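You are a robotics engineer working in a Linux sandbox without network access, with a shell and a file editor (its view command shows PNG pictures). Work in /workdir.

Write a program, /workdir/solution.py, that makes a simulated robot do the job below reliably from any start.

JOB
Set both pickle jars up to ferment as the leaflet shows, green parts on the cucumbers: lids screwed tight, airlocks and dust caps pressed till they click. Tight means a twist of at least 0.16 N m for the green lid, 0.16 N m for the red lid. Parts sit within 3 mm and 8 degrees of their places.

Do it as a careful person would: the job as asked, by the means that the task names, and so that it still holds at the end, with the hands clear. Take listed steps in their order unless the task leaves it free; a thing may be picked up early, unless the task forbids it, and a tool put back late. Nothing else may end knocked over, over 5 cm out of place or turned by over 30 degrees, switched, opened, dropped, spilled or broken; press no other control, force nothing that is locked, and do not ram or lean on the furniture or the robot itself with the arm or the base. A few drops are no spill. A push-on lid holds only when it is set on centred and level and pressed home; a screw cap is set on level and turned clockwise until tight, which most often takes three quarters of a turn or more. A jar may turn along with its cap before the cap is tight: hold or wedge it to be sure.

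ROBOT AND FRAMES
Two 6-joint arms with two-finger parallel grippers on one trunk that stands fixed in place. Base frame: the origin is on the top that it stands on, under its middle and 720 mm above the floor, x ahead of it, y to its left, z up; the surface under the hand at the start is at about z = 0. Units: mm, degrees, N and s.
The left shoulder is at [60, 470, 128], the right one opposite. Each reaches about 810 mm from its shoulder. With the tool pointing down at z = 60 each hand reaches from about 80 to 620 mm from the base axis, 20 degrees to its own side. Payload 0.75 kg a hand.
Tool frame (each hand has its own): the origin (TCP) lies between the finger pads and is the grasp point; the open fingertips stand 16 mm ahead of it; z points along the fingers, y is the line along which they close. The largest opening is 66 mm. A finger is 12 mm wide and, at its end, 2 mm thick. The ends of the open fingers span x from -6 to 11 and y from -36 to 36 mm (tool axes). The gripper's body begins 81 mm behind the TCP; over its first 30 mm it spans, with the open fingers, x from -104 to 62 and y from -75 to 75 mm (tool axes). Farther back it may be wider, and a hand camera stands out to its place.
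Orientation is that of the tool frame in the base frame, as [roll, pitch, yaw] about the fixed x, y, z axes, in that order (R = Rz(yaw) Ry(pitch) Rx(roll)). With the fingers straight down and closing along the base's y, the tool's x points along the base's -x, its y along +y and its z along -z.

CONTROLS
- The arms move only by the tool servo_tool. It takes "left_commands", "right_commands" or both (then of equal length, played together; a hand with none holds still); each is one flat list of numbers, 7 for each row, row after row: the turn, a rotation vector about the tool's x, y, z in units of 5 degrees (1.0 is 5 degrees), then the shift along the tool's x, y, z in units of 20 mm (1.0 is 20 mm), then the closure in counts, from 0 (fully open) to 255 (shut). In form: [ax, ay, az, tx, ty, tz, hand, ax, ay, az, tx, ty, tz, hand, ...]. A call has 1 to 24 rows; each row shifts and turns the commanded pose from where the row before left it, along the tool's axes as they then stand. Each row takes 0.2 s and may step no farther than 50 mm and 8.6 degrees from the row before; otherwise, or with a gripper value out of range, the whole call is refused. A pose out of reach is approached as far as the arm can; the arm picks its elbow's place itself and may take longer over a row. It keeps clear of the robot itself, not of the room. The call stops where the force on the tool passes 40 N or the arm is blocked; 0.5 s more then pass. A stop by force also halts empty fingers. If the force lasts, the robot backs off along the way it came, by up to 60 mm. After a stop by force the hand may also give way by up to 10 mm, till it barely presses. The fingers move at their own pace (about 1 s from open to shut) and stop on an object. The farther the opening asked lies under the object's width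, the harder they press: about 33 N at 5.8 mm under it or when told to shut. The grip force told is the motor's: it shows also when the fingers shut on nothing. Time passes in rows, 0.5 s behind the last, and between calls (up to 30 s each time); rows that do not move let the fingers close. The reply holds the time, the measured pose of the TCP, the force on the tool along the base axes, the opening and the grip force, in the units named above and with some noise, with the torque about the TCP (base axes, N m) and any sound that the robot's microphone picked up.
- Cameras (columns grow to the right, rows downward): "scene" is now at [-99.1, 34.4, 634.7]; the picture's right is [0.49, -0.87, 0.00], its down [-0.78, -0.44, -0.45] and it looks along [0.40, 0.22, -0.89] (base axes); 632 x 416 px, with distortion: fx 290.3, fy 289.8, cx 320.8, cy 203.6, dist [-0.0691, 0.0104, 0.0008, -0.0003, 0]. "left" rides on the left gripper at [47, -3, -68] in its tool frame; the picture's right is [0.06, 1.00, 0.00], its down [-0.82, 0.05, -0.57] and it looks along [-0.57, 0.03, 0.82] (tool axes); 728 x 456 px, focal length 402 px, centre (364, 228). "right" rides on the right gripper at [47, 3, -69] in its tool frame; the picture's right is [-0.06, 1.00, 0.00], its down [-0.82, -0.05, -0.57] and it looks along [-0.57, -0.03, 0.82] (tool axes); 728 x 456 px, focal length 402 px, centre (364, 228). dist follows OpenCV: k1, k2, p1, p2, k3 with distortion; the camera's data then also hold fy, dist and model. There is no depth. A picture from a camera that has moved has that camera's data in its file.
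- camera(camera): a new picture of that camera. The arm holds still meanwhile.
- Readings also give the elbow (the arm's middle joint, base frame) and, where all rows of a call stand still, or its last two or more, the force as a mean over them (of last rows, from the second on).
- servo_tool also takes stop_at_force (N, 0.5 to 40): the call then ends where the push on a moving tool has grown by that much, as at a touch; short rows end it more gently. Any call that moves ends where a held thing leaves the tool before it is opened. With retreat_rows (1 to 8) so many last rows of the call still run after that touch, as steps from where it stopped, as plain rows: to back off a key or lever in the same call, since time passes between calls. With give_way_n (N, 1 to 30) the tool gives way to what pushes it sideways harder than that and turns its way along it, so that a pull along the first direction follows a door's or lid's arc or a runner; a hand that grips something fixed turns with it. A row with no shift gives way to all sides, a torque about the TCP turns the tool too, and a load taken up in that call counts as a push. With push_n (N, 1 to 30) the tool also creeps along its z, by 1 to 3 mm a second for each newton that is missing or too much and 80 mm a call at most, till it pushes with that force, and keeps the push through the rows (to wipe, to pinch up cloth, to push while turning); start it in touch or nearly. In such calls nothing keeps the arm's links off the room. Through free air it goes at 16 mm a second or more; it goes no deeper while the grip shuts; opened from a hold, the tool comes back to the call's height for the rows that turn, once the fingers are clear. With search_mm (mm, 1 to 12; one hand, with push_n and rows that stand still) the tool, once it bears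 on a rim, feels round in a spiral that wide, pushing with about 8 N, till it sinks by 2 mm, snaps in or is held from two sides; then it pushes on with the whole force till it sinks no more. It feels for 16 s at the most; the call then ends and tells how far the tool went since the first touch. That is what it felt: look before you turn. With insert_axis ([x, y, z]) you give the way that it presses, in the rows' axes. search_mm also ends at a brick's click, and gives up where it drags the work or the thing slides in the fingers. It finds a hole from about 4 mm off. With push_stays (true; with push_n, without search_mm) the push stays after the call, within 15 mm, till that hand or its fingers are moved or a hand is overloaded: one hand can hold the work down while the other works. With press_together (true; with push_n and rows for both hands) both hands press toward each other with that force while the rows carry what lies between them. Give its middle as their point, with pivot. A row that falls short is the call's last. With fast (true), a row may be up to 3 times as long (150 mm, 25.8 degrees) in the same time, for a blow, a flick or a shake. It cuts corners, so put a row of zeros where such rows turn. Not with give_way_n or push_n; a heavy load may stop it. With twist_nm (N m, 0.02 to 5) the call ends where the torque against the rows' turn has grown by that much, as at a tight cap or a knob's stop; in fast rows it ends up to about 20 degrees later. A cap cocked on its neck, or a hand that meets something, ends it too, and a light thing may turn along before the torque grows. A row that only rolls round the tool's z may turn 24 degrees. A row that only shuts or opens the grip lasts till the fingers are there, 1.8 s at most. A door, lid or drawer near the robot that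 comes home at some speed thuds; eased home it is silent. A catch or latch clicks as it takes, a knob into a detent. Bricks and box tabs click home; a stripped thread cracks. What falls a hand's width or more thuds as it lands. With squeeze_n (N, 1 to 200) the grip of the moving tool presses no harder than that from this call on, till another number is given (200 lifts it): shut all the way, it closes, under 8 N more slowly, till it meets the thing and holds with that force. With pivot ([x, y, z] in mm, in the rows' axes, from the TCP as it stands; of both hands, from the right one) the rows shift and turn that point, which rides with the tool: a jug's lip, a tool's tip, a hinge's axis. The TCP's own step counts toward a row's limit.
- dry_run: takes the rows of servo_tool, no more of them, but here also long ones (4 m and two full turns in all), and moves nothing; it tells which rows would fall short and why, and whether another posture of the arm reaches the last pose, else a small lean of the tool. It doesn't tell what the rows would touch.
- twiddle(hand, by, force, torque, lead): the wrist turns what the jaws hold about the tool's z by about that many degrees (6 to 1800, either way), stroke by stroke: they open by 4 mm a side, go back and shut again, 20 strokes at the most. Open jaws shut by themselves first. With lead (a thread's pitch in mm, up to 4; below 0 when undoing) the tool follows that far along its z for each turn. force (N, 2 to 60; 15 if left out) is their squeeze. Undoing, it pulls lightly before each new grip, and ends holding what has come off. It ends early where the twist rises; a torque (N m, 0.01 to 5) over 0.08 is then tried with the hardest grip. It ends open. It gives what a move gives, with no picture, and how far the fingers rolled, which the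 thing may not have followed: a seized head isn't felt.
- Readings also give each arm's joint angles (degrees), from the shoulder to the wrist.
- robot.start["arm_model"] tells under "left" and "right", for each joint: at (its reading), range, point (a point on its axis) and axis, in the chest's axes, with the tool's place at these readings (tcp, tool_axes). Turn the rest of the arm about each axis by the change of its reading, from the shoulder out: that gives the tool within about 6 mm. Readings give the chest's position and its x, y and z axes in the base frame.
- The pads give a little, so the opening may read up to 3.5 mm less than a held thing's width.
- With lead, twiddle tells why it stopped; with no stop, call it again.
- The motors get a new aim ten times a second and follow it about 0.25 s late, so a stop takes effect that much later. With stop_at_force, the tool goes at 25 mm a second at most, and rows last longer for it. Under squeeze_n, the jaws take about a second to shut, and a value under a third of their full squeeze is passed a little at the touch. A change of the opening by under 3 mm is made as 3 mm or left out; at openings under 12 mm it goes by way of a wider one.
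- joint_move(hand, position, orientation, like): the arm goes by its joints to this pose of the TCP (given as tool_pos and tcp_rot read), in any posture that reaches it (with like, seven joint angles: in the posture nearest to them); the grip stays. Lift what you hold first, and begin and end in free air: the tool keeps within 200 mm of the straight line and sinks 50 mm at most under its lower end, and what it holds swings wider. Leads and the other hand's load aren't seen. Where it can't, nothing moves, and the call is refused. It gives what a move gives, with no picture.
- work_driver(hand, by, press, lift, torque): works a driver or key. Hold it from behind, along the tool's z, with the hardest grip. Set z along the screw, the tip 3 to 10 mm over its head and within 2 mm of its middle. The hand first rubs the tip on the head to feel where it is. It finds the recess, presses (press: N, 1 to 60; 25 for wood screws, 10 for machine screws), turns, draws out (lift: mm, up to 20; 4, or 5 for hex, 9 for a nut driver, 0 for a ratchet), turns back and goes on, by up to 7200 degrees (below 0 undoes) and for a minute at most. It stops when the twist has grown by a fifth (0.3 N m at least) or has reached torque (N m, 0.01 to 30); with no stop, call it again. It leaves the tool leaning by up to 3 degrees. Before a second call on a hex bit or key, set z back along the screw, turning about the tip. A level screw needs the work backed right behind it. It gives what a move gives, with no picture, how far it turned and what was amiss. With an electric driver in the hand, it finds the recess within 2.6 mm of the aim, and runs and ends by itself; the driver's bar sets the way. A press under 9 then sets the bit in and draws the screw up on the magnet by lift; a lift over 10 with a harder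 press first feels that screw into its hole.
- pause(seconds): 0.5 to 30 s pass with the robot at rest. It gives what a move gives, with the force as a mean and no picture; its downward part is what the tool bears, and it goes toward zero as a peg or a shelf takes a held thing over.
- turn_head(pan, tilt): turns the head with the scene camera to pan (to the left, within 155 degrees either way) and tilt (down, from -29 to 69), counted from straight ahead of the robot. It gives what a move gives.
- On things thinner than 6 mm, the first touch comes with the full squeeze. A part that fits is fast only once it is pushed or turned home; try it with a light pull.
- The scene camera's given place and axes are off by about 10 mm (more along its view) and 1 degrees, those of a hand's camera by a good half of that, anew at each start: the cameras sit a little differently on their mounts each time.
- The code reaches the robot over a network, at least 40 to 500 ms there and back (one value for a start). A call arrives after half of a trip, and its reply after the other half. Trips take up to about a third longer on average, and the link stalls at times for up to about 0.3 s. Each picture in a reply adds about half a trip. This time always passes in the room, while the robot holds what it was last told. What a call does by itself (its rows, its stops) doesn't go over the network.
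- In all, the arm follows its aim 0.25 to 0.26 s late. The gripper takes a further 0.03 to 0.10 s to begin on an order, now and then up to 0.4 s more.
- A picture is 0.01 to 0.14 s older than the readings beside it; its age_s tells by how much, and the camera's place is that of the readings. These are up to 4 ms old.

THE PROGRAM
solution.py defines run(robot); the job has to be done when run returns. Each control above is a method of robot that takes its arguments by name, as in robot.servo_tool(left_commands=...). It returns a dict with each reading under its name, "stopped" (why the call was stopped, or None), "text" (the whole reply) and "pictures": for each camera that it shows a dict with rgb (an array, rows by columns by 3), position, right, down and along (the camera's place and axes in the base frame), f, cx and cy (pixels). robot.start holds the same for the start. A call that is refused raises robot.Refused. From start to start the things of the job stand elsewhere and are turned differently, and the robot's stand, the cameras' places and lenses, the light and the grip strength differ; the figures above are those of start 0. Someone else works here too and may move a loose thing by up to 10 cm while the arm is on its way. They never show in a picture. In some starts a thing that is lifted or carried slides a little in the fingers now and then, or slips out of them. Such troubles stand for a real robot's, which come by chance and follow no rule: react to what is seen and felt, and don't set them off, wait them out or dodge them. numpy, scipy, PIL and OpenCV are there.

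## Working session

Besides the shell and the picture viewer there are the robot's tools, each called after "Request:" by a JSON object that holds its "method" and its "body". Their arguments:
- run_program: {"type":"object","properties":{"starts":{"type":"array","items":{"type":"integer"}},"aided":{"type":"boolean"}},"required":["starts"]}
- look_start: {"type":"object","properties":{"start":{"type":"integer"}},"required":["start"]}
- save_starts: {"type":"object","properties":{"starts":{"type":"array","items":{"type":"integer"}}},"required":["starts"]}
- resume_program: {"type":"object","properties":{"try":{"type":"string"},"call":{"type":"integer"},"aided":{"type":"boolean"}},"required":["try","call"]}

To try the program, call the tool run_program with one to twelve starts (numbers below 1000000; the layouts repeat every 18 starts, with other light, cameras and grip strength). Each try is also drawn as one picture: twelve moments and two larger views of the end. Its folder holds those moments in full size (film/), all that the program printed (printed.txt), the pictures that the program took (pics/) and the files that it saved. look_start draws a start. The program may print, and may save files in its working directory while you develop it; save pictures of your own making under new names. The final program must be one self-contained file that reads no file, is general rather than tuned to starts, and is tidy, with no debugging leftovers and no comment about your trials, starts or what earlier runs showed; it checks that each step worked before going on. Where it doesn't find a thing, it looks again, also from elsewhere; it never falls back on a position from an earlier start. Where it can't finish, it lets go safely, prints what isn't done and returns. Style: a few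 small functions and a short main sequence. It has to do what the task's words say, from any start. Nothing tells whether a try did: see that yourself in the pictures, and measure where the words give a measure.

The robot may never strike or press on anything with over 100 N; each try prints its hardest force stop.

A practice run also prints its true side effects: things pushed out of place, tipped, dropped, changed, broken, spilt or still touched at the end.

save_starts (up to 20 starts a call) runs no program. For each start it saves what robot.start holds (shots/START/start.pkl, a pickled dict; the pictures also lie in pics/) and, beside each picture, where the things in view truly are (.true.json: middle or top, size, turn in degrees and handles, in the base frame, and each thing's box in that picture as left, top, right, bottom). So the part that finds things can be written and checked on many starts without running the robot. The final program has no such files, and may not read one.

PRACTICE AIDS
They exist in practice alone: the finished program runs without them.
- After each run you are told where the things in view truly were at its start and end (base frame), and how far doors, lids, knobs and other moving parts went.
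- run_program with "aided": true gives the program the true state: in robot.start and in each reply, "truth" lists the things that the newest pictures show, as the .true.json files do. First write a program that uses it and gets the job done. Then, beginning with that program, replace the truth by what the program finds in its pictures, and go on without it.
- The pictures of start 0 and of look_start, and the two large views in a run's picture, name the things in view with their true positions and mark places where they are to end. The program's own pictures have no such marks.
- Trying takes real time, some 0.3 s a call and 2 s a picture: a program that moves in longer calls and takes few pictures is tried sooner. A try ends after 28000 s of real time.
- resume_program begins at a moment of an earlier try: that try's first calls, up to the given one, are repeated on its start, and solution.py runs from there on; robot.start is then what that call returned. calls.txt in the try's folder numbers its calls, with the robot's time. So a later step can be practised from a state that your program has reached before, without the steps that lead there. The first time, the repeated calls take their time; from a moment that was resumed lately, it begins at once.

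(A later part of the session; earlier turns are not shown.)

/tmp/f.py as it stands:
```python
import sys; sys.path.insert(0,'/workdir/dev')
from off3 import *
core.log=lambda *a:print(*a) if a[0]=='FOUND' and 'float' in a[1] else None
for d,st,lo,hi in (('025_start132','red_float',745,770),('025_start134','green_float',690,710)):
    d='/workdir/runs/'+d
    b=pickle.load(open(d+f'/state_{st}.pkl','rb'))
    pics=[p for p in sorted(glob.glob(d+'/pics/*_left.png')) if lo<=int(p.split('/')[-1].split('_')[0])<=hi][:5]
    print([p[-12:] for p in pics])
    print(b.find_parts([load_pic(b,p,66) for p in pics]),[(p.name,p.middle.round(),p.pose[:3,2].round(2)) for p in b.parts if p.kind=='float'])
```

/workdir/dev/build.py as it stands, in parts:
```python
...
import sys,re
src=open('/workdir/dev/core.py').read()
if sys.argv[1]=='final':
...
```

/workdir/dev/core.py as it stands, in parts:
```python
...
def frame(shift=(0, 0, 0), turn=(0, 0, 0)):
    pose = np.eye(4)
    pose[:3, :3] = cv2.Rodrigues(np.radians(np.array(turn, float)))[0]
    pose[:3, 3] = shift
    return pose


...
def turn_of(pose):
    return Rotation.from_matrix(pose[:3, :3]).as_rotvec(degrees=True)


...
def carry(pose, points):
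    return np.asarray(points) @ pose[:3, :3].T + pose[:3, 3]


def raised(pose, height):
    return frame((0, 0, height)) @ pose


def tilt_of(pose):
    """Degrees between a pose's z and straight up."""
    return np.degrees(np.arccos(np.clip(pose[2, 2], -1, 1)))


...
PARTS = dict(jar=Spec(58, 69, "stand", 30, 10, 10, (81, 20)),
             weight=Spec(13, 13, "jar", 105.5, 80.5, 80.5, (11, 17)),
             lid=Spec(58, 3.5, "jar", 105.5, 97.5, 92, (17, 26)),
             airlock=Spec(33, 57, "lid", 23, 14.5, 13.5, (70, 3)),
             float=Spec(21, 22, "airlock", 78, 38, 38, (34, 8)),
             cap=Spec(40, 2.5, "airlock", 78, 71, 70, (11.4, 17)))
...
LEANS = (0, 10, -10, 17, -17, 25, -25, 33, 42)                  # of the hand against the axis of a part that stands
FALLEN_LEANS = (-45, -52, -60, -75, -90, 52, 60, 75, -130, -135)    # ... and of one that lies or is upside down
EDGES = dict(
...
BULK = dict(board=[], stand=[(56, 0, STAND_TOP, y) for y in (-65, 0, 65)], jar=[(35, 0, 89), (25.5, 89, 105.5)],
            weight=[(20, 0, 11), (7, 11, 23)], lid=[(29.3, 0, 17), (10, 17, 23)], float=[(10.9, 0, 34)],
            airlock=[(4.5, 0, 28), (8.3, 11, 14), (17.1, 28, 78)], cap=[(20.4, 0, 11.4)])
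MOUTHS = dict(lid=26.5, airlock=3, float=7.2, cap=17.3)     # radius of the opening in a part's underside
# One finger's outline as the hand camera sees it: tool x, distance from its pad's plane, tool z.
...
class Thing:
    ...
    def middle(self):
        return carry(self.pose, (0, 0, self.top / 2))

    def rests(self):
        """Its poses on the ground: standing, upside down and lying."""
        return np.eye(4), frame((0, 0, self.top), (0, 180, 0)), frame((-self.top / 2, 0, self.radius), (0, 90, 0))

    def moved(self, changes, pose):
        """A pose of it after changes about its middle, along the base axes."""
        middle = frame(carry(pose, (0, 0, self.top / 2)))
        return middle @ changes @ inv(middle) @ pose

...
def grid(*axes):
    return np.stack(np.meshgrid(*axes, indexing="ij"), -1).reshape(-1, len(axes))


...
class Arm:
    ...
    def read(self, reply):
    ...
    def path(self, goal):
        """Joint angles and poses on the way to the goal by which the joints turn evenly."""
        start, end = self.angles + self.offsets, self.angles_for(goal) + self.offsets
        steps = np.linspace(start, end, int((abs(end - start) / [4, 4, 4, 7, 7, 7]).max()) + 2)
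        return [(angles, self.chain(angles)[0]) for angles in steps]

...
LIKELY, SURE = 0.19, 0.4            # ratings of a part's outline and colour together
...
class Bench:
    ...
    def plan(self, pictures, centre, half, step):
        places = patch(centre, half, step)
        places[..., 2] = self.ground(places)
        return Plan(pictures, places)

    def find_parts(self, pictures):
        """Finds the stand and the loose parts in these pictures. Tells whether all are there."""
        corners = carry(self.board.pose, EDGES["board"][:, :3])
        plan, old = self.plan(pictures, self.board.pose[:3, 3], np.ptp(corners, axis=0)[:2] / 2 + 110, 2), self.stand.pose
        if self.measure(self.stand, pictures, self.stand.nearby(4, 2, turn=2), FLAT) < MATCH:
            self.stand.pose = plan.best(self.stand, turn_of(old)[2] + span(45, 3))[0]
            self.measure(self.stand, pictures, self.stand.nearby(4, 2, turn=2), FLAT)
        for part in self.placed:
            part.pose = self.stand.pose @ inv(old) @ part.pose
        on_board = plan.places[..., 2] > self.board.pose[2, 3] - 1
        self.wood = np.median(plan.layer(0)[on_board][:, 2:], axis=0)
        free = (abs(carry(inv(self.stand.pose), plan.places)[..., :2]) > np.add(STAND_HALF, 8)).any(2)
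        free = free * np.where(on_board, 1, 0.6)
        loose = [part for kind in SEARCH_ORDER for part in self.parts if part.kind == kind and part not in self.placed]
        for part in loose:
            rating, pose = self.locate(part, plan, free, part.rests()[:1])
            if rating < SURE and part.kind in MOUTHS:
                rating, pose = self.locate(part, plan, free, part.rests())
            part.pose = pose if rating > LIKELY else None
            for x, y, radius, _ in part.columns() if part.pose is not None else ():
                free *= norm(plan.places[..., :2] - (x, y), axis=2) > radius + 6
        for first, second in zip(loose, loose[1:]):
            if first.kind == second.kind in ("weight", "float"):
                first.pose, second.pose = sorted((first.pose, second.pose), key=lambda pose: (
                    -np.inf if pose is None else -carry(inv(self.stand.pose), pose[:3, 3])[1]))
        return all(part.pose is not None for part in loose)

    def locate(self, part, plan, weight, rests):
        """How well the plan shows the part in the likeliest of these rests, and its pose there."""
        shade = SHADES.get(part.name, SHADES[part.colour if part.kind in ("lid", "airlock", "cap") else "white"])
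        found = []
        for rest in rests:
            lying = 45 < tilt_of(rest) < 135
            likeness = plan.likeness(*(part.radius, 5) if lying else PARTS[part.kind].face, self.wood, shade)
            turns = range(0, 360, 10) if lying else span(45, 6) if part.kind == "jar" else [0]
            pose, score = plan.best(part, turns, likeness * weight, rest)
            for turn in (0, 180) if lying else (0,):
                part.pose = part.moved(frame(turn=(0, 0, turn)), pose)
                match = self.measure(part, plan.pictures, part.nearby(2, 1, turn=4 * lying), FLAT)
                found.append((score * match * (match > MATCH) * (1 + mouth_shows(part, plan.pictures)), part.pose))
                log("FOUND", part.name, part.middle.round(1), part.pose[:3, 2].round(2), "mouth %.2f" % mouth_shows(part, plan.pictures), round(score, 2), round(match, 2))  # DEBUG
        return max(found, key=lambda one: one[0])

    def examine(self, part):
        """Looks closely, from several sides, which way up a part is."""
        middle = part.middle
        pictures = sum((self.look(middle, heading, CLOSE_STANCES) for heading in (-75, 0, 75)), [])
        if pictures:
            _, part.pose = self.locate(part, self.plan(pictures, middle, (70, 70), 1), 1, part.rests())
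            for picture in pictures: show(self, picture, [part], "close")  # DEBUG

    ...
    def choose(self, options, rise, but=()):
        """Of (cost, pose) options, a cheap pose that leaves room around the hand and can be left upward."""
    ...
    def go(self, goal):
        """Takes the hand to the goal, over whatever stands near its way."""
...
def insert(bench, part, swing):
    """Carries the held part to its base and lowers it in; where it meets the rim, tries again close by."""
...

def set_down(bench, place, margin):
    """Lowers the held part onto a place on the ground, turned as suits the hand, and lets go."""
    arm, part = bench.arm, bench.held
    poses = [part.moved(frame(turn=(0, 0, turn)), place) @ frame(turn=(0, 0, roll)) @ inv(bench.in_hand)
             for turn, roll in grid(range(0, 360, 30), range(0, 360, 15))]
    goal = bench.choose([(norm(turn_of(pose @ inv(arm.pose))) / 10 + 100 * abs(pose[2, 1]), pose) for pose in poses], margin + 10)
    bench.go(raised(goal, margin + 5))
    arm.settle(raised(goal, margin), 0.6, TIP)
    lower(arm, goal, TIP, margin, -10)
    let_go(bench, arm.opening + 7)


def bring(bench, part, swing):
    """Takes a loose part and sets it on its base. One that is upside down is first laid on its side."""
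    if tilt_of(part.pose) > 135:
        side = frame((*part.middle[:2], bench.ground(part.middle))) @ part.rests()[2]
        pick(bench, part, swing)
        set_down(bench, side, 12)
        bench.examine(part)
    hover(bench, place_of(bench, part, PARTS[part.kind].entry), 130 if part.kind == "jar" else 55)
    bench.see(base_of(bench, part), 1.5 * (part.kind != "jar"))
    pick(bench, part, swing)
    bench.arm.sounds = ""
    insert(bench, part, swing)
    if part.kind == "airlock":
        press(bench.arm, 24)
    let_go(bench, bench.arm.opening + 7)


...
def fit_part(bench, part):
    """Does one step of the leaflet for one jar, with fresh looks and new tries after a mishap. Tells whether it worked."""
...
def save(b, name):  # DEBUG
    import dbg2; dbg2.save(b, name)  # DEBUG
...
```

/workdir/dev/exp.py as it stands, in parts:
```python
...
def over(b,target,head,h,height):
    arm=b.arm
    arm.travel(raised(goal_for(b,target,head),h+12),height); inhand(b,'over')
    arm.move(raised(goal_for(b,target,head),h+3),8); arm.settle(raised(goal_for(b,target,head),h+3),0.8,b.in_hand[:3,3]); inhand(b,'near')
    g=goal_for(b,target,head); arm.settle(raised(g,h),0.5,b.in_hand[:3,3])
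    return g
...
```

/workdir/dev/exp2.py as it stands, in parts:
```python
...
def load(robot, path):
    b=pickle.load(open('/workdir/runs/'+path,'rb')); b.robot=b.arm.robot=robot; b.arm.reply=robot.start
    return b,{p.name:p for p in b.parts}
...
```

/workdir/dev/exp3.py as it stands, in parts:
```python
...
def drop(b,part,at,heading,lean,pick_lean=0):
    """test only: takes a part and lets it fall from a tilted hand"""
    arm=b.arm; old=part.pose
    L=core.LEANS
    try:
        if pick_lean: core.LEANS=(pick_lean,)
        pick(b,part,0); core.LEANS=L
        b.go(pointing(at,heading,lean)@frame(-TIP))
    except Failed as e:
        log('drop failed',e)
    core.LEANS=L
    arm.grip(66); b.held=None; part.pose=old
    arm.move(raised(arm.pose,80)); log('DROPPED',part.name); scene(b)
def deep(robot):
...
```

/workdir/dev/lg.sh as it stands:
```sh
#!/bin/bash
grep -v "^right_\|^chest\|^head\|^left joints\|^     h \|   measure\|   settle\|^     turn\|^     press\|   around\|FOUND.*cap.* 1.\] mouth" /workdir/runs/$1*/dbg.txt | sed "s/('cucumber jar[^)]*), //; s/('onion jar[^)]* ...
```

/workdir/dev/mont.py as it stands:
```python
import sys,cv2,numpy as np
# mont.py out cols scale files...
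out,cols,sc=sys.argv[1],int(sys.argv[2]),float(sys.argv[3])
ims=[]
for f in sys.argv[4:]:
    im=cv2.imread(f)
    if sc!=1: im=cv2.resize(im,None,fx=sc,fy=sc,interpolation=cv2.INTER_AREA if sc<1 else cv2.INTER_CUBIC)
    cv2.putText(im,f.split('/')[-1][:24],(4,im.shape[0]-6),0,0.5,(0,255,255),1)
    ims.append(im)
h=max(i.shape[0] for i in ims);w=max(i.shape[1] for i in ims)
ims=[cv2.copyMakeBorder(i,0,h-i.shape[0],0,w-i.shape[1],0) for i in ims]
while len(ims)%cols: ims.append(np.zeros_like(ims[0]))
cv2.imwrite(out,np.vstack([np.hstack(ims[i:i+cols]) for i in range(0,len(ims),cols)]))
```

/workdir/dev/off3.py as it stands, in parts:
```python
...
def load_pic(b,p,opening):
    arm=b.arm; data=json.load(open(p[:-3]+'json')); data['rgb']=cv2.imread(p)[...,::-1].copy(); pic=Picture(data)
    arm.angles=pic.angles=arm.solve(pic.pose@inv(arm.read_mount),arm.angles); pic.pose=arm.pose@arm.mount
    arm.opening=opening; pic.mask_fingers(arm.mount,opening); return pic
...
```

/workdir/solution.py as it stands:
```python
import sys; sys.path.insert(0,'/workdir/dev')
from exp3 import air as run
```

View /tmp/m.png

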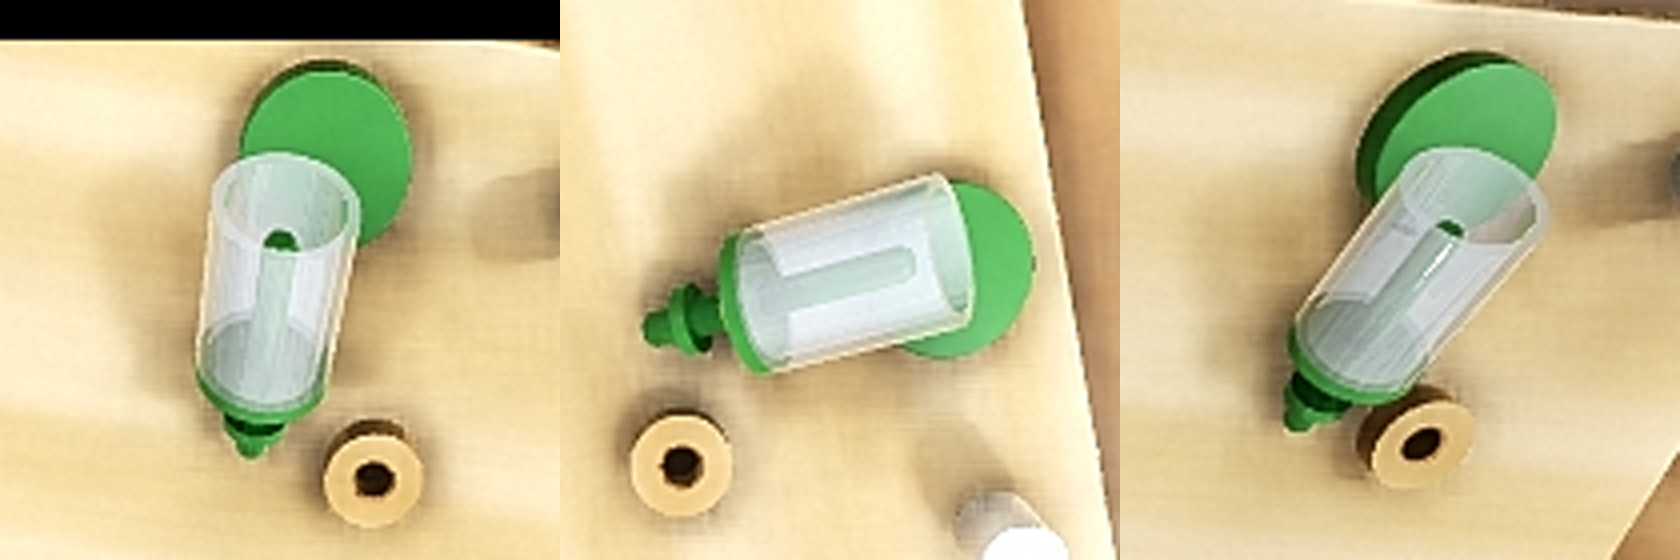

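```bash
cd /workdir && python - <<'EOF'
s=open('dev/core.py').read()
s=s.replace('''    def rests(self):
        """Its poses on the ground: standing, upside down and lying."""
        return np.eye(4), frame((0, 0, self.top), (0, 180, 0)), frame((-self.top / 2, 0, self.radius), (0, 90, 0))
''','''    def rest(self, tilt):
        """Its pose on the ground at this tilt, with its spot over the origin."""
        pose = frame(turn=(0, tilt, 0)) @ frame(-SPOT)
        return raised(pose, -min(carry(pose, (radius, 0, z))[2] for radius, *ends in BULK[self.kind] for z in ends))
''')
s=s.replace('''MOUTHS = dict(''','''TILTS = dict(jar=[0], weight=[0], lid=[0, 180], airlock=[0, 66, 90, 180], float=[0, 90, 180], cap=[0, 180])     # at rest
SPOT = np.array([0, 0, 14])         # where a part that lies on its side shows its colour
MOUTHS = dict(''')
s=s.replace("FALLEN_LEANS = (-45, -52, -60, -75, -90, 52, 60, 75, -130, -135)","FALLEN_LEANS = (-33, -45, -52, -60, -75, -90, 33, 52, 60, 75, -130, -135)")
s=s.replace('''            rating, pose = self.locate(part, plan, free, part.rests()[:1])
            if rating < SURE and part.kind in MOUTHS:
                rating, pose = self.locate(part, plan, free, part.rests())
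''','''            rating, pose = self.locate(part, plan, free, [0])
            if rating < SURE and part.kind in MOUTHS:
                rating, pose = self.locate(part, plan, free, TILTS[part.kind])
''')
s=s.replace('''    def locate(self, part, plan, weight, rests):
        """How well the plan shows the part in the likeliest of these rests, and its pose there."""''','''    def locate(self, part, plan, weight, tilts):
        """How well the plan shows the part at the likeliest of these tilts, and its pose there."""''')
s=s.replace('''        for rest in rests:
            lying = 45 < tilt_of(rest) < 135
            likeness = plan.likeness(*(part.radius, 5) if lying else PARTS[part.kind].face, self.wood, shade)
''','''        for tilt in tilts:
            rest, lying = part.rest(tilt), tilt % 180 > 0
            face = (round(carry(rest, SPOT)[2]) + 2, 4) if lying else PARTS[part.kind].face
            likeness = plan.likeness(*face, self.wood, shade)
''')
s=s.replace("self.plan(pictures, middle, (70, 70), 1), 1, part.rests())","self.plan(pictures, middle, (90, 90), 1), 1, TILTS[part.kind])")
s=s.replace("@ part.rests()[2]","@ part.rest(90)")
open('dev/core.py','w').write(s)
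EOF
grep -n "rests" dev/core.py
cat > /tmp/fa.py <<'EOF'
import sys; sys.path.insert(0,'/workdir/dev')
from off3 import *
core.log=lambda *a:print(*a) if a[0]=='FOUND' and 'airlock' in a[1] else None
d='/workdir/runs/034_start134'
for lo,hi in ((569,581),(569,602)):
    b=pickle.load(open(d+f'/state_green_airlock.pkl','rb'))
    pics=[p for p in sorted(glob.glob(d+'/pics/*_left.png')) if lo<=int(p.split('/')[-1].split('_')[0])<=hi]
    print(b.find_parts([load_pic(b,p,66) for p in pics]),[(p.name,p.middle.round(),p.pose[:3,2].round(2)) for p in b.parts if p.kind in('airlock','cap') and p.pose is not None])
EOF
python /tmp/fa.py; python /tmp/f.py | grep -v "^FOUND"
```

```text
366:        """The likeliest pose of a thing that rests like this, and its score."""
FOUND green airlock [467.6 420.   38.8] [0. 0. 1.] mouth 0.00 0.21 0.71
FOUND green airlock [467.6 420.   38.8] [0. 0. 1.] mouth 0.00 0.21 0.71
FOUND green airlock [260.  427.   32.1] [-0.91 -0.03  0.41] mouth 0.00 0.52 0.82
FOUND green airlock [256.7 427.   32. ] [ 0.91 -0.02  0.41] mouth 0.00 0.52 0.5
FOUND green airlock [385.8 310.1  28.9] [-0.4   0.92  0.  ] mouth -0.50 0.19 0.38
FOUND green airlock [381.2 311.   28.9] [ 0.29 -0.96 -0.  ] mouth -0.50 0.19 0.37
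FOUND green airlock [384.6 255.   50.8] [-0. -0. -1.] mouth -0.37 0.18 0.27
FOUND red airlock [298.4 -90.8  51.3] [-0. -0.  1.] mouth 0.00 0.56 0.91
True [('green airlock', array([260., 427.,  32.]), array([-0.91, -0.03,  0.41])), ('red airlock', array([298., -91.,  51.]), array([-0., -0.,  1.])), ('green cap', array([222., 435.,  18.]), array([0., 0., 1.])), ('red cap', array([222., -63.,  18.]), array([-0., -0.,  1.]))]
FOUND green airlock [477.1 411.1  38.8] [-0.  0.  1.] mouth 0.00 0.15 0.5
FOUND green airlock [477.1 411.1  38.8] [-0.  0.  1.] mouth 0.00 0.15 0.5
FOUND green airlock [260.3 427.1  32. ] [-0.91 -0.03  0.41] mouth 0.00 0.49 0.84
FOUND green airlock [257.1 427.3  32. ] [ 0.91 -0.04  0.41] mouth 0.00 0.49 0.5
FOUND green airlock [261.4 427.   29. ] [-1.    0.07 -0.  ] mouth 0.00 0.15 0.61
FOUND green airlock [258.6 427.1  28.9] [ 1.   -0.04  0.  ] mouth 0.00 0.15 0.47
FOUND green airlock [496.2 421.   38.9] [-0. -0. -1.] mouth 0.17 0.17 0.56
FOUND red airlock [298.6 -90.4  51.4] [ 0. -0.  1.] mouth 0.00 0.55 0.94
True [('green airlock', array([260., 427.,  32.]), array([-0.91, -0.03,  0.41])), ('red airlock', array([299., -90.,  51.]), array([ 0., -0.,  1.])), ('green cap', array([222., 435.,  18.]), array([-0.,  0.,  1.])), ('red cap', array([222., -63.,  18.]), array([-0., -0.,  1.]))]
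['747_left.png', '750_left.png', '753_left.png', '756_left.png', '759_left.png']
True [('green float', array([326., 245., 182.]), array([ 0., -0.,  1.])), ('red float', array([300., -12.,  23.]), array([-0.96, -0.27,  0.  ]))]
['695_left.png', '698_left.png', '701_left.png', '704_left.png', '707_left.png']
True [('green float', array([180., 507.,  17.]), array([0., 0., 1.])), ('red float', array([ 222., -134.,   29.]), array([0., 0., 1.]))]
```

```bash
cd /workdir && sed -i 's/arm.move(raised(arm.pose,80))/arm.move(raised(arm.pose,min(80,arm.headroom(arm.pose))))/' dev/exp3.py
```

```text
(no output)
```

Request:
{"method": "resume_program", "body": {"try": "025_start134", "call": 487, "aided": true}}

```text
start 134: the program ran to its end; ended at 863 s after 198 calls; force stops 0; side effects: none; picture: runs/035_start134/film.png
truly, at the start (base frame, mm): cucumber jar middle [320.0, 365.0, 65.0], turned -90.0 degrees; pickle weight middle [225.0, 255.0, 24.0], turned -90.0 degrees; airlock float middle [220.0, 503.0, 29.0], turned -90.0 degrees; onion jar middle [320.0, 5.0, 65.0], turned -90.0 degrees; pickle weight middle [225.0, 115.0, 24.0], turned -90.0 degrees; airlock float middle [220.0, -133.0, 29.0], turned -90.0 degrees; green lid middle [226.0, 345.0, 24.0], turned -90.0 degrees; green airlock middle [295.0, 460.0, 51.0], turned -90.0 degrees; green dust cap middle [220.0, 433.0, 18.0], turned -90.0 degrees; red lid middle [226.0, 25.0, 24.0], turned -90.0 degrees; red airlock middle [295.0, -90.0, 51.0], turned -90.0 degrees; red dust cap middle [220.0, -63.0, 18.0], turned -90.0 degrees; teal gym shorts middle [409.0, -324.0, 34.0], its own corners (two of the hem, then the upper outer ends) [[363.0, -314.0, 1.0], [372.0,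 -443.0, 1.0], [476.0, -442.0, 5.0], [502.0, -294.0, 2.0]], the middle of its top edge [429.0, -400.0, 1.0], 18% lying open; jar stand middle [330.0, 185.0, 27.0], turned -90.0 degrees; pickling leaflet middle [576.0, 518.0, 133.0], turned -92.0 degrees; pickling board middle [300.0, 185.0, 11.0], turned -90.0 degrees
truly, at the end (base frame, mm): cucumber jar middle [329.0, 241.0, 75.0], turned -93.0 degrees; airlock float middle [220.0, 503.0, 29.0], turned -90.0 degrees; onion jar middle [328.0, 131.0, 75.0], turned -93.0 degrees; airlock float middle [220.0, -133.0, 29.0], turned -90.0 degrees; green lid middle [329.0, 241.0, 126.0], turned 112.0 degrees; green airlock middle [329.0, 241.0, 166.0], turned 146.0 degrees; green dust cap middle [218.0, 434.0, 18.0], turned -89.0 degrees; red lid middle [328.0, 131.0, 126.0], turned 163.0 degrees; red airlock middle [328.0, 131.0, 166.0], turned -90.0 degrees; red dust cap middle [220.0, -63.0, 18.0], turned -90.0 degrees; teal gym shorts middle [409.0, -324.0, 34.0], its own corners (two of the hem, then the upper outer ends) [[363.0, -314.0, 1.0], [372.0, -443.0, 1.0], [476.0, -442.0, 5.0], [502.0, -294.0, 2.0]], the middle of its top edge [429.0, -400.0, 1.0], 18% lying open; jar stand middle [328.0, 186.0, 27.0], turned -90.0 degrees; pickling board middle [300.0, 185.0, 11.0], turned -90.0 degrees
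green airlock, try 1: the green airlock is not where it should be
True
True
```

```bash
cd /workdir; grep -v "^right_\|   measure\|   around\|FOUND.*\(float\|cap\)\|SCENE" runs/035*/dbg.txt | cut -c1-150 | sed -n '8,100p'
```

```text
=== STEP green airlock time 620.2
   AT green lid [332.47 240.9  114.05] 0.98
PICK green airlock heading -0.0 tilt 0.0 own 0.0 room 50.0
   AT green airlock [296.71 461.12  11.9 ] 0.2
MISHAP green airlock 0 the green airlock is not where it should be 627.3 65.9
FOUND green airlock [467.1 420.3  38.8] [-0. -0.  1.] mouth 0.00 0.22 0.67
FOUND green airlock [467.1 420.3  38.8] [-0. -0.  1.] mouth 0.00 0.22 0.67
FOUND green airlock [260.1 425.5  31.8] [-0.91 -0.05  0.41] mouth 0.00 0.51 0.88
FOUND green airlock [256.5 425.3  31.9] [ 0.91 -0.01  0.41] mouth 0.00 0.51 0.52
FOUND green airlock [385.  309.4  28.9] [-0.42  0.91  0.  ] mouth -0.50 0.2 0.39
FOUND green airlock [381.8 311.1  28.9] [ 0.29 -0.96 -0.  ] mouth -0.50 0.2 0.37
FOUND green airlock [382.1 255.2  50.8] [ 0. -0. -1.] mouth -0.08 0.3 0.42
FOUND red airlock [297.7 -91.3  50.6] [ 0. -0.  1.] mouth 0.00 0.55 0.86
FOUND green airlock [234.3 496.   50.9] [-0.  0.  1.] mouth 0.00 0.13 0.36
FOUND green airlock [261.1 423.8  31.5] [-0.91 -0.03  0.41] mouth 0.00 0.43 0.89
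FOUND green airlock [260.6 420.4  31.9] [ 0.91 -0.04  0.41] mouth 0.00 0.43 0.37
FOUND green airlock [216.9 465.6  29. ] [-0.17  0.98 -0.  ] mouth -0.03 0.13 0.32
FOUND green airlock [215.1 461.5  29. ] [ 0.11 -0.99  0.  ] mouth -0.50 0.13 0.34
FOUND green airlock [205.  447.8  50.8] [ 0. -0. -1.] mouth -0.22 0.06 0.32
FOUND red airlock [298.6 -91.3  51.3] [ 0. -0.  1.] mouth 0.00 0.47 0.94
FOUND red airlock [337.3 -92.4  31.9] [ 0.91 -0.07  0.41] mouth 0.00 0.16 0.29
FOUND red airlock [340.2 -94.6  31.9] [-0.91  0.07  0.41] mouth 0.00 0.16 0.31
FOUND red airlock [273.1 -92.3  28.9] [-0.94 -0.33 -0.  ] mouth 0.00 0.15 0.36
FOUND red airlock [273.9 -92.8  28.9] [ 0.94  0.34 -0.  ] mouth 0.00 0.15 0.2
FOUND red airlock [278.5 -47.1  50.8] [ 0. -0. -1.] mouth -0.33 0.14 0.35
   AT green lid [331.81 241.37 114.4 ] 0.98
PICK green airlock heading 2.0 tilt 21.0 own 45.0 room 10.0
   AT green airlock [296.68 425.14  15.44] 0.8
   settle 2 [ 0.48 -1.17  1.23 -0.19 -0.27 -0.31]
   settle 1 [ 0.4  -0.38  0.62 -0.18 -0.18 -0.09]
  gripped 32.9 31.2 [-0.3  1.1 -1.3  0.3  0.4  0.2]
   in hand [-40.71   0.    49.37] [ 41.2   0.3 -39.8] 32.9
   in hand [-41.4   -0.57  48.81] [ 41.5   0.6 -39.5] 32.7
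   settle 3 [-0.14  0.37 -0.95  0.32  0.09 -0.09]
     h 13.6 [ 0.4  0.4 15. ] 1.16
     h 11.8 [-0.7 -0.8 12.4] 1.4
     h 9.9 [ 0.  -1.3  9.8] 1.26
     h 8.0 [ 0.  -1.   8.5] 1.2
     h 6.1 [ 0.4 -1.   7.4] 1.17
     h 4.2 [-0.1 -1.1  5.4] 1.83
     h 2.4 [ 0.  -1.2  4.2] 1.87
     h 0.5 [-0.2 -1.5  1.4] 1.59
     h -1.4 [ 0.1 -1.5  0.6] 1.58
     h -3.2 [ 0.2 -1.5 -0.2] 4.9
     h -5.1 [ 0.4 -1.4 -0.6] 11.11
     press 6 [-0.1 -0.2  0.1] 10.35
     press 8 [-0.1 -0.2  0.1] 10.23
     press 10 [-0.1 -0.2  0.1] 11.19
     press 12 [-0.  -0.2  0. ] 13.83
      HEARD snap
     press 14 [-0.1 -0.3 -1. ] 15.76
   AT green airlock [333.03 241.25 127.37] 0.93
  SEAT green airlock [ 1.2 -0.1 -1.5  0.   0.  -0. ]
    TRUTH [('jar', [329.0, 241.0, 75.0], -93.0, 0), ('lid', [329.0, 241.0, 126.0], 112.0, 0), ('airlock', [329.0, 241.0, 166.0], 146.0, 0)]
   AT green airlock [333.05 241.19 127.3 ] 0.93
  SEAT green airlock [ 1.2 -0.2 -0.6  0.   0.  -0.1]
    TRUTH [('jar', [329.0, 241.0, 75.0], -93.0, 0), ('lid', [329.0, 241.0, 126.0], 112.0, 0), ('airlock', [329.0, 241.0, 166.0], 146.0, 0)]
PICK red airlock heading -60.0 tilt 17.0 own 17.0 room 37.0
   AT red airlock [298.61 -90.06  13.3 ] 0.96
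   settle 6 [ 0.14 -1.16 -0.21 -0.23 -0.17 -0.02]
   settle 11 [-0.83  0.14 -0.91  0.08  0.26 -0.26]
  gripped 32.9 30.9 [ 0.5 -0.2  0.7 -0.1 -0.2  0.2]
   in hand [18.56 -1.15 71.32] [-15.3   1.1 -55.2] 32.9
drop failed a pose is out of reach
DROPPED red airlock
=== STEP red airlock time 792.7
   AT red lid [331.86 130.94 114.89] 0.93
PICK red airlock heading -60.0 tilt 17.0 own 17.0 room 37.0
   AT red airlock [298.87 -89.73  11.89] 0.93
   settle 5 [-0.3   0.1  -0.34  0.15 -0.03 -0.11]
   settle 6 [-0.73 -0.23 -1.41  0.05  0.13 -0.06]
  gripped 32.9 30.7 [ 0.6  0.2  1.2 -0.1 -0.1  0.1]
   in hand [17.94 -1.35 70.61] [-15.4   1.3 -55.2] 32.9
   in hand [18.19 -0.94 70.7 ] [-15.4   0.9 -55.2] 32.5
   settle 8 [-0.78 -0.03  1.48 -0.16 -0.09 -0.08]
     h 13.6 [ 0.1 -0.2 13.8] 1.07
     h 11.8 [-2.4 -1.7 10.8] 1.25
     h 9.9 [-1.3 -0.9  9.7] 1.26
     h 8.0 [ 0.7 -0.6  9.1] 0.94
     h 6.1 [ 0.5 -0.7  6.6] 1.14
     h 4.2 [ 0.  -0.3  4.3] 1.12
     h 2.4 [-0.5 -0.4  3.5] 1.43
     h 0.5 [-0.1  0.2  1.1] 1.51
     h -1.4 [-0.2 -0.3  0.1] 2.55
     h -3.2 [ 0.6 -1.5  0. ] 8.03
     press 6 [-1.   1.1 -0.3] 8.41
     press 8 [-1.1  1.1 -0.4] 10.51
     press 10 [-1.2  1.  -0.5] 12.74
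     press 12 [-1.3  1.  -0.5] 13.24
     press 14 [-1.4  0.7 -0.8] 15.63
     press 16 [-1.3  0.8 -0.8] 15.4
      HEARD snap
     press 18 [-1.7  0.9 -1.6] 16.16
```

```bash
cd /workdir && python - <<'EOF'
s=open('dev/core.py').read()
s=s.replace("@ part.rest(90)","@ part.rest(68)").replace("One that is upside down is first laid on its side.","One that is upside down is first tipped over.")
open('dev/core.py','w').write(s)
EOF
cat >> dev/exp3.py <<'EOF'
def inv1(robot):
    b,P=load(robot,'025_start134/state_green_float.pkl'); arm=b.arm; arm.limits[4,0]=15
    drop(b,P['green cap'],(310,400,105),100,-75,42)
    save(b,'green cap'); print(fit_part(b,P['green cap']))
EOF
sed -i 's/import .* as run/import inv1 as run/' solution.py
```

```text
(no output)
```

Request:
{"method": "resume_program", "body": {"try": "025_start134", "call": 579, "aided": true}}

```text
start 134: the program ran to its end; ended at 1080 s after 242 calls; force stops 0; side effects: none; picture: runs/036_start134/film.png
truly, at the start (base frame, mm): cucumber jar middle [320.0, 365.0, 65.0], turned -90.0 degrees; pickle weight middle [225.0, 255.0, 24.0], turned -90.0 degrees; airlock float middle [220.0, 503.0, 29.0], turned -90.0 degrees; onion jar middle [320.0, 5.0, 65.0], turned -90.0 degrees; pickle weight middle [225.0, 115.0, 24.0], turned -90.0 degrees; airlock float middle [220.0, -133.0, 29.0], turned -90.0 degrees; green lid middle [226.0, 345.0, 24.0], turned -90.0 degrees; green airlock middle [295.0, 460.0, 51.0], turned -90.0 degrees; green dust cap middle [220.0, 433.0, 18.0], turned -90.0 degrees; red lid middle [226.0, 25.0, 24.0], turned -90.0 degrees; red airlock middle [295.0, -90.0, 51.0], turned -90.0 degrees; red dust cap middle [220.0, -63.0, 18.0], turned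 -90.0 degrees; teal gym shorts middle [409.0, -324.0, 34.0], its own corners (two of the hem, then the upper outer ends) [[363.0, -314.0, 1.0], [372.0, -443.0, 1.0], [476.0, -442.0, 5.0], [502.0, -294.0, 2.0]], the middle of its top edge [429.0, -400.0, 1.0], 18% lying open; jar stand middle [330.0, 185.0, 27.0], turned -90.0 degrees; pickling leaflet middle [576.0, 518.0, 133.0], turned -92.0 degrees; pickling board middle [300.0, 185.0, 11.0], turned -90.0 degrees
truly, at the end (base frame, mm): cucumber jar middle [328.0, 241.0, 75.0], turned -93.0 degrees; onion jar middle [328.0, 131.0, 75.0], turned -93.0 degrees; airlock float middle [220.0, -133.0, 29.0], turned -90.0 degrees; green lid middle [328.0, 241.0, 126.0], turned 111.0 degrees; green airlock middle [328.0, 241.0, 166.0], turned -131.0 degrees; green dust cap middle [305.0, 422.0, 18.0], turned -109.0 degrees; red lid middle [328.0, 131.0, 126.0], turned 163.0 degrees; red airlock middle [328.0, 131.0, 166.0], turned -81.0 degrees; red dust cap middle [220.0, -63.0, 18.0], turned -90.0 degrees; teal gym shorts middle [409.0, -324.0, 34.0], its own corners (two of the hem, then the upper outer ends) [[363.0, -314.0, 1.0], [372.0, -443.0, 1.0], [476.0, -442.0, 5.0], [502.0, -294.0, 2.0]], the middle of its top edge [429.0, -400.0, 1.0], 18% lying open; pickling board middle [300.0, 185.0, 11.0], turned -90.0 degrees; jar stand middle [328.0, 186.0, 27.0], turned -90.0 degrees
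green cap, try 1: the green cap is not where it should be
green cap, try 2: the hand finds no way to get there
green cap, try 3: the hand finds no way to get there
green cap, try 4: the hand finds no way to get there
green cap, try 5: the hand finds no way to get there
green cap, try 6: the hand finds no way to get there
False
```

```bash
cd /workdir && grep -v "^right_\|   measure\|   around\|FOUND.*\(float\|red\)" runs/036*/dbg.txt | cut -c1-250 | head -32; cd runs/036*; python ../../dev/mont.py /tmp/m.png 3 0.8 $(ls ov*close* | head -3)
```

```text
PICK green cap heading -120.0 tilt 42.0 own 42.0 room 11.0
   AT green cap [222.62 434.3   10.85] 0.93
   settle 2 [ 0.59 -0.74  0.51 -0.36 -0.15 -0.01]
   settle 5 [-0.79 -0.04 -0.18 -0.15 -0.42 -0.67]
  gripped 39.8 31.3 [-2.7  0.3  1.1  1.1  2.5  1.9]
   in hand [ 7.13  0.48 19.4 ] [-38.7  -2.8 -42.2] 39.8
DROPPED green cap
    SCENE [('cucumber jar', [328, 241, 75], 0), ('pickle weight', [328, 241, 114], 0), ('airlock float', [220, 503, 29], 0), ('onion jar', [328, 131, 75], 0), ('pickle weight', [327, 131, 114], 0), ('airlock float', [220, -133, 29], 0), ('green lid',
=== STEP green cap time 744.1
   AT green airlock [332.6  241.28 127.28] 0.91
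PICK green cap heading -15.0 tilt 0.0 own 0.0 room 12.0
   AT green cap [219.42 430.46  11.76] 0.03
MISHAP green cap 0 the green cap is not where it should be 755.5 65.8
    SCENE [('cucumber jar', [328, 241, 75], 0), ('airlock float', [220, 503, 29], 0), ('onion jar', [328, 131, 75], 0), ('airlock float', [220, -133, 29], 0), ('green lid', [328, 241, 126], 0), ('green airlock', [328, 241, 166], 0), ('green dust cap'
FOUND green cap [306.1 423.6  17.5] [-0. -0.  1.] mouth 0.00 0.69 0.97
FOUND green cap [307.5 423.9  17.6] [-0.  0.  1.] mouth 0.00 0.65 0.95
FOUND green cap [307.5 423.8  17.5] [ 0. -0. -1.] mouth 0.50 0.61 0.99
MISHAP green cap 1 the hand finds no way to get there 822.0 65.8
    SCENE [('cucumber jar', [328, 241, 75], 0), ('onion jar', [328, 131, 75], 0), ('airlock float', [220, -133, 29], 0), ('green lid', [328, 241, 126], 0), ('green airlock', [328, 241, 166], 0), ('green dust cap', [305, 422, 18], 180), ('red lid', [3
FOUND green cap [307.2 423.8  17.6] [-0.  0.  1.] mouth 0.00 0.69 1.0
FOUND green cap [307.4 422.6  16.8] [0. 0. 1.] mouth 0.00 0.66 0.84
FOUND green cap [307.3 422.9  16.8] [-0. -0. -1.] mouth 0.50 0.62 0.95
MISHAP green cap 2 the hand finds no way to get there 885.4 65.8
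    SCENE [('cucumber jar', [328, 241, 75], 0), ('onion jar', [328, 131, 75], 0), ('airlock float', [220, -133, 29], 0), ('green lid', [328, 241, 126], 0), ('green airlock', [328, 241, 166], 0), ('green dust cap', [305, 422, 18], 180), ('red lid', [3
FOUND green cap [307.5 423.7  17.7] [-0.  0.  1.] mouth 0.00 0.69 0.99
FOUND green cap [307.8 422.6  16.9] [0. 0. 1.] mouth 0.00 0.68 0.82
FOUND green cap [307.7 423.   17.1] [ 0. -0. -1.] mouth 0.50 0.63 0.96
MISHAP green cap 3 the hand finds no way to get there 948.8 65.8
    SCENE [('cucumber jar', [328, 241, 75], 0), ('onion jar', [328, 131, 75], 0), ('airlock float', [220, -133, 29], 0), ('green lid', [328, 241, 126], 0), ('green airlock', [328, 241, 166], 0), ('green dust cap', [305, 422, 18], 180), ('red lid', [3
FOUND green cap [307.1 424.   17.6] [-0.  0.  1.] mouth 0.00 0.69 0.98
FOUND green cap [307.7 423.6  17.7] [-0. -0.  1.] mouth 0.00 0.66 0.98
FOUND green cap [307.7 423.5  17.7] [ 0. -0. -1.] mouth 0.50 0.61 0.96
```

View /tmp/m.png

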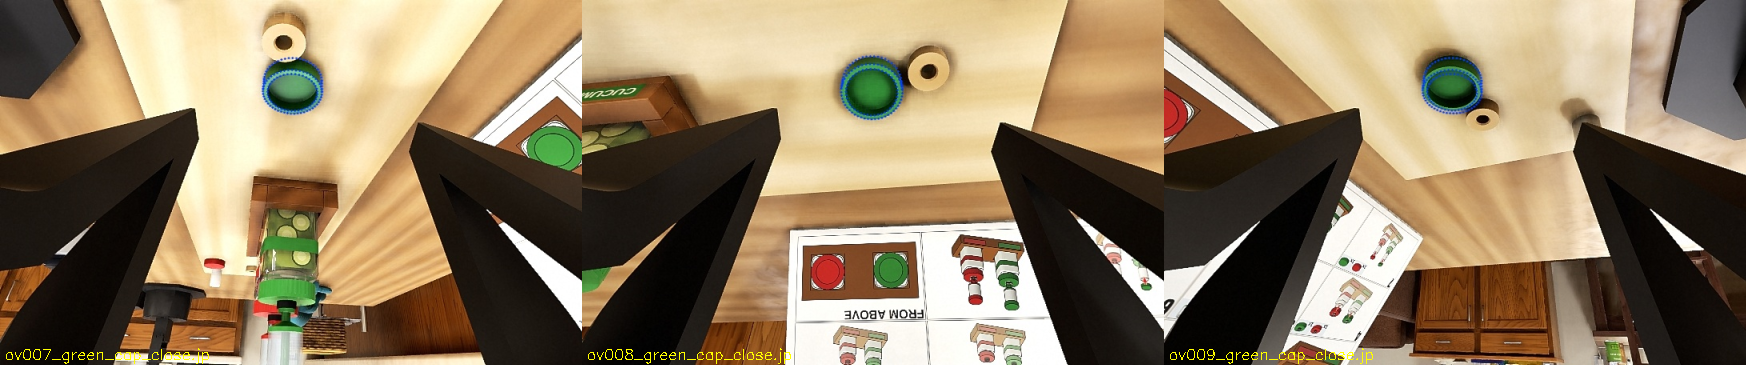

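```bash
cd /workdir && python - <<'EOF'
s=open('dev/core.py').read()
s=s.replace("33, 52, 60, 75, -130, -135)","33, 52, 60, 75, -130, -135, -140, 140)")
old=s[s.index('def set_down('):s.index('    bench.go(raised(goal, margin + 5))')]
new='''def set_down(bench, place, margin):
    """Lowers the held part onto a place on the ground, or as near as the hand gets, turned as suits it, and lets go."""
    arm, part, options = bench.arm, bench.held, []
    for turn, roll in grid(range(0, 360, 30), range(0, 360, 15)):
        pose = part.moved(frame(turn=(0, 0, turn)), place) @ frame(turn=(0, 0, roll)) @ inv(bench.in_hand)
        cost = norm(turn_of(pose @ inv(arm.pose))) / 10 + 200 * abs(pose[2, 1])
        options += [(cost + 3 * short, raised(pose, short)) for short in range(0, 60, 12)]
    goal = bench.choose(options, margin + 10)
'''
s=s.replace(old,new)
open('dev/core.py','w').write(s)
EOF
```

```text
(no output)
```

Request:
{"method": "resume_program", "body": {"try": "025_start134", "call": 579, "aided": true}}

```text
start 134: the program ran to its end; ended at 819 s after 87 calls; force stops 0; side effects: none; picture: runs/037_start134/film.png
truly, at the start (base frame, mm): cucumber jar middle [320.0, 365.0, 65.0], turned -90.0 degrees; pickle weight middle [225.0, 255.0, 24.0], turned -90.0 degrees; airlock float middle [220.0, 503.0, 29.0], turned -90.0 degrees; onion jar middle [320.0, 5.0, 65.0], turned -90.0 degrees; pickle weight middle [225.0, 115.0, 24.0], turned -90.0 degrees; airlock float middle [220.0, -133.0, 29.0], turned -90.0 degrees; green lid middle [226.0, 345.0, 24.0], turned -90.0 degrees; green airlock middle [295.0, 460.0, 51.0], turned -90.0 degrees; green dust cap middle [220.0, 433.0, 18.0], turned -90.0 degrees; red lid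 middle [226.0, 25.0, 24.0], turned -90.0 degrees; red airlock middle [295.0, -90.0, 51.0], turned -90.0 degrees; red dust cap middle [220.0, -63.0, 18.0], turned -90.0 degrees; teal gym shorts middle [409.0, -324.0, 34.0], its own corners (two of the hem, then the upper outer ends) [[363.0, -314.0, 1.0], [372.0, -443.0, 1.0], [476.0, -442.0, 5.0], [502.0, -294.0, 2.0]], the middle of its top edge [429.0, -400.0, 1.0], 18% lying open; jar stand middle [330.0, 185.0, 27.0], turned -90.0 degrees; pickling leaflet middle [576.0, 518.0, 133.0], turned -92.0 degrees; pickling board middle [300.0, 185.0, 11.0], turned -90.0 degrees
truly, at the end (base frame, mm): cucumber jar middle [328.0, 241.0, 75.0], turned -93.0 degrees; airlock float middle [220.0, 503.0, 29.0], turned -86.0 degrees; onion jar middle [328.0, 131.0, 75.0], turned -93.0 degrees; airlock float middle [220.0, -133.0, 29.0], turned -90.0 degrees; green lid middle [328.0, 241.0, 126.0], turned 112.0 degrees; green airlock middle [328.0, 241.0, 166.0], turned -131.0 degrees; green dust cap middle [328.0, 241.0, 203.0], turned -93.0 degrees; red lid middle [328.0, 131.0, 126.0], turned 163.0 degrees; red airlock middle [328.0, 131.0, 166.0], turned -81.0 degrees; red dust cap middle [220.0, -63.0, 18.0], turned -90.0 degrees; teal gym shorts middle [409.0, -324.0, 34.0], its own corners (two of the hem, then the upper outer ends) [[363.0, -314.0, 1.0], [372.0, -443.0, 1.0], [476.0, -442.0, 5.0], [502.0, -294.0, 2.0]], the middle of its top edge [429.0, -400.0, 1.0], 18% lying open; jar stand middle [328.0, 186.0, 27.0], turned -90.0 degrees; pickling board middle [300.0, 185.0, 11.0], turned -90.0 degrees; pickling leaflet middle [576.0, 518.0, 133.0], turned -92.0 degrees
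True
```

```bash
cd /workdir && dev/lg.sh 037 200 | head -20; cd runs/037*; ls ov* | tr '\n' ' '; python ../../dev/mont.py /tmp/m.png 3 0.8 $(ls ov* | head -6)
```

```text
PICK green cap heading -120.0 tilt 42.0 own 42.0 room 11.0
   AT green cap [223.29 435.18  11.17] 0.8
  gripped 39.8 30.3 [-2.1 -1.5  1.7  0.6  2.6  2.3]
   in hand [ 8.06  0.46 19.43] [-39.   -2.6 -41.9] 39.8
      HEARD thud
      STOP stopped in row 12 (left hand): the held thing left the tool; the commanded pose is now the measured one  [ -22.  -13.  132.   32.   98. -108.]
drop failed stopped in row 12 (left hand): the held thing left the tool; the commanded pose is now the measured one
DROPPED green cap
    SCENE [('pickle weight', [328, 241, 114], 0), ('airlock float', [220, 503, 29], 0), ('pickle weight', [327, 131, 114], 0), ('airlock float', [220, -133, 29], 0), ('green lid', [328, 241, 126], 0),
=== STEP green cap time 737.1
   AT green airlock [333.02 241.2  127.4 ] 0.92
PICK green cap heading -15.0 tilt 0.0 own 0.0 room 12.0
   AT green cap [225.09 429.15  11.13] 0.99
  gripped 39.9 30.7 [-1.1 -1.2 -0.8 -0.1  0.4 -0.2]
   in hand [ 1.23  0.04 15.98] [  0.2  -0.5 -57.3] 39.9
   in hand [ 1.3   0.04 15.84] [  0.1  -0.5 -57.3] 39.9
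     levelled [-0.2  0.1  1.8 -0.  -0.3  0.4] -1.78
   AT green cap [332.66 241.33 198.99] 0.91
  SEAT green cap [-0.1  0.1  0.6 -0.  -0.  -0.1]
    TRUTH [('jar', [329.0, 241.0, 75.0], -93.0, 0), ('lid', [329.0, 241.0, 126.0], 112.0, 0), ('airlock', [329.0, 241.0, 166.0], -131.0, 0), ('cap', [329.0, 241.0, 204.0], -93.0, 0)]
ov001_green_cap_see.jpg ov002_green_cap_held.jpg ov003_scene.jpg ov004_green_airlock_see.jpg ov005_green_cap_see.jpg ov006_green_cap_held.jpg ov007_green_cap_held.jpg ov008_green_airlock_past.jpg ov009_green_cap_see.jpg ov010_green_cap_see.jpg ov011_green_cap_see.jpg 
```

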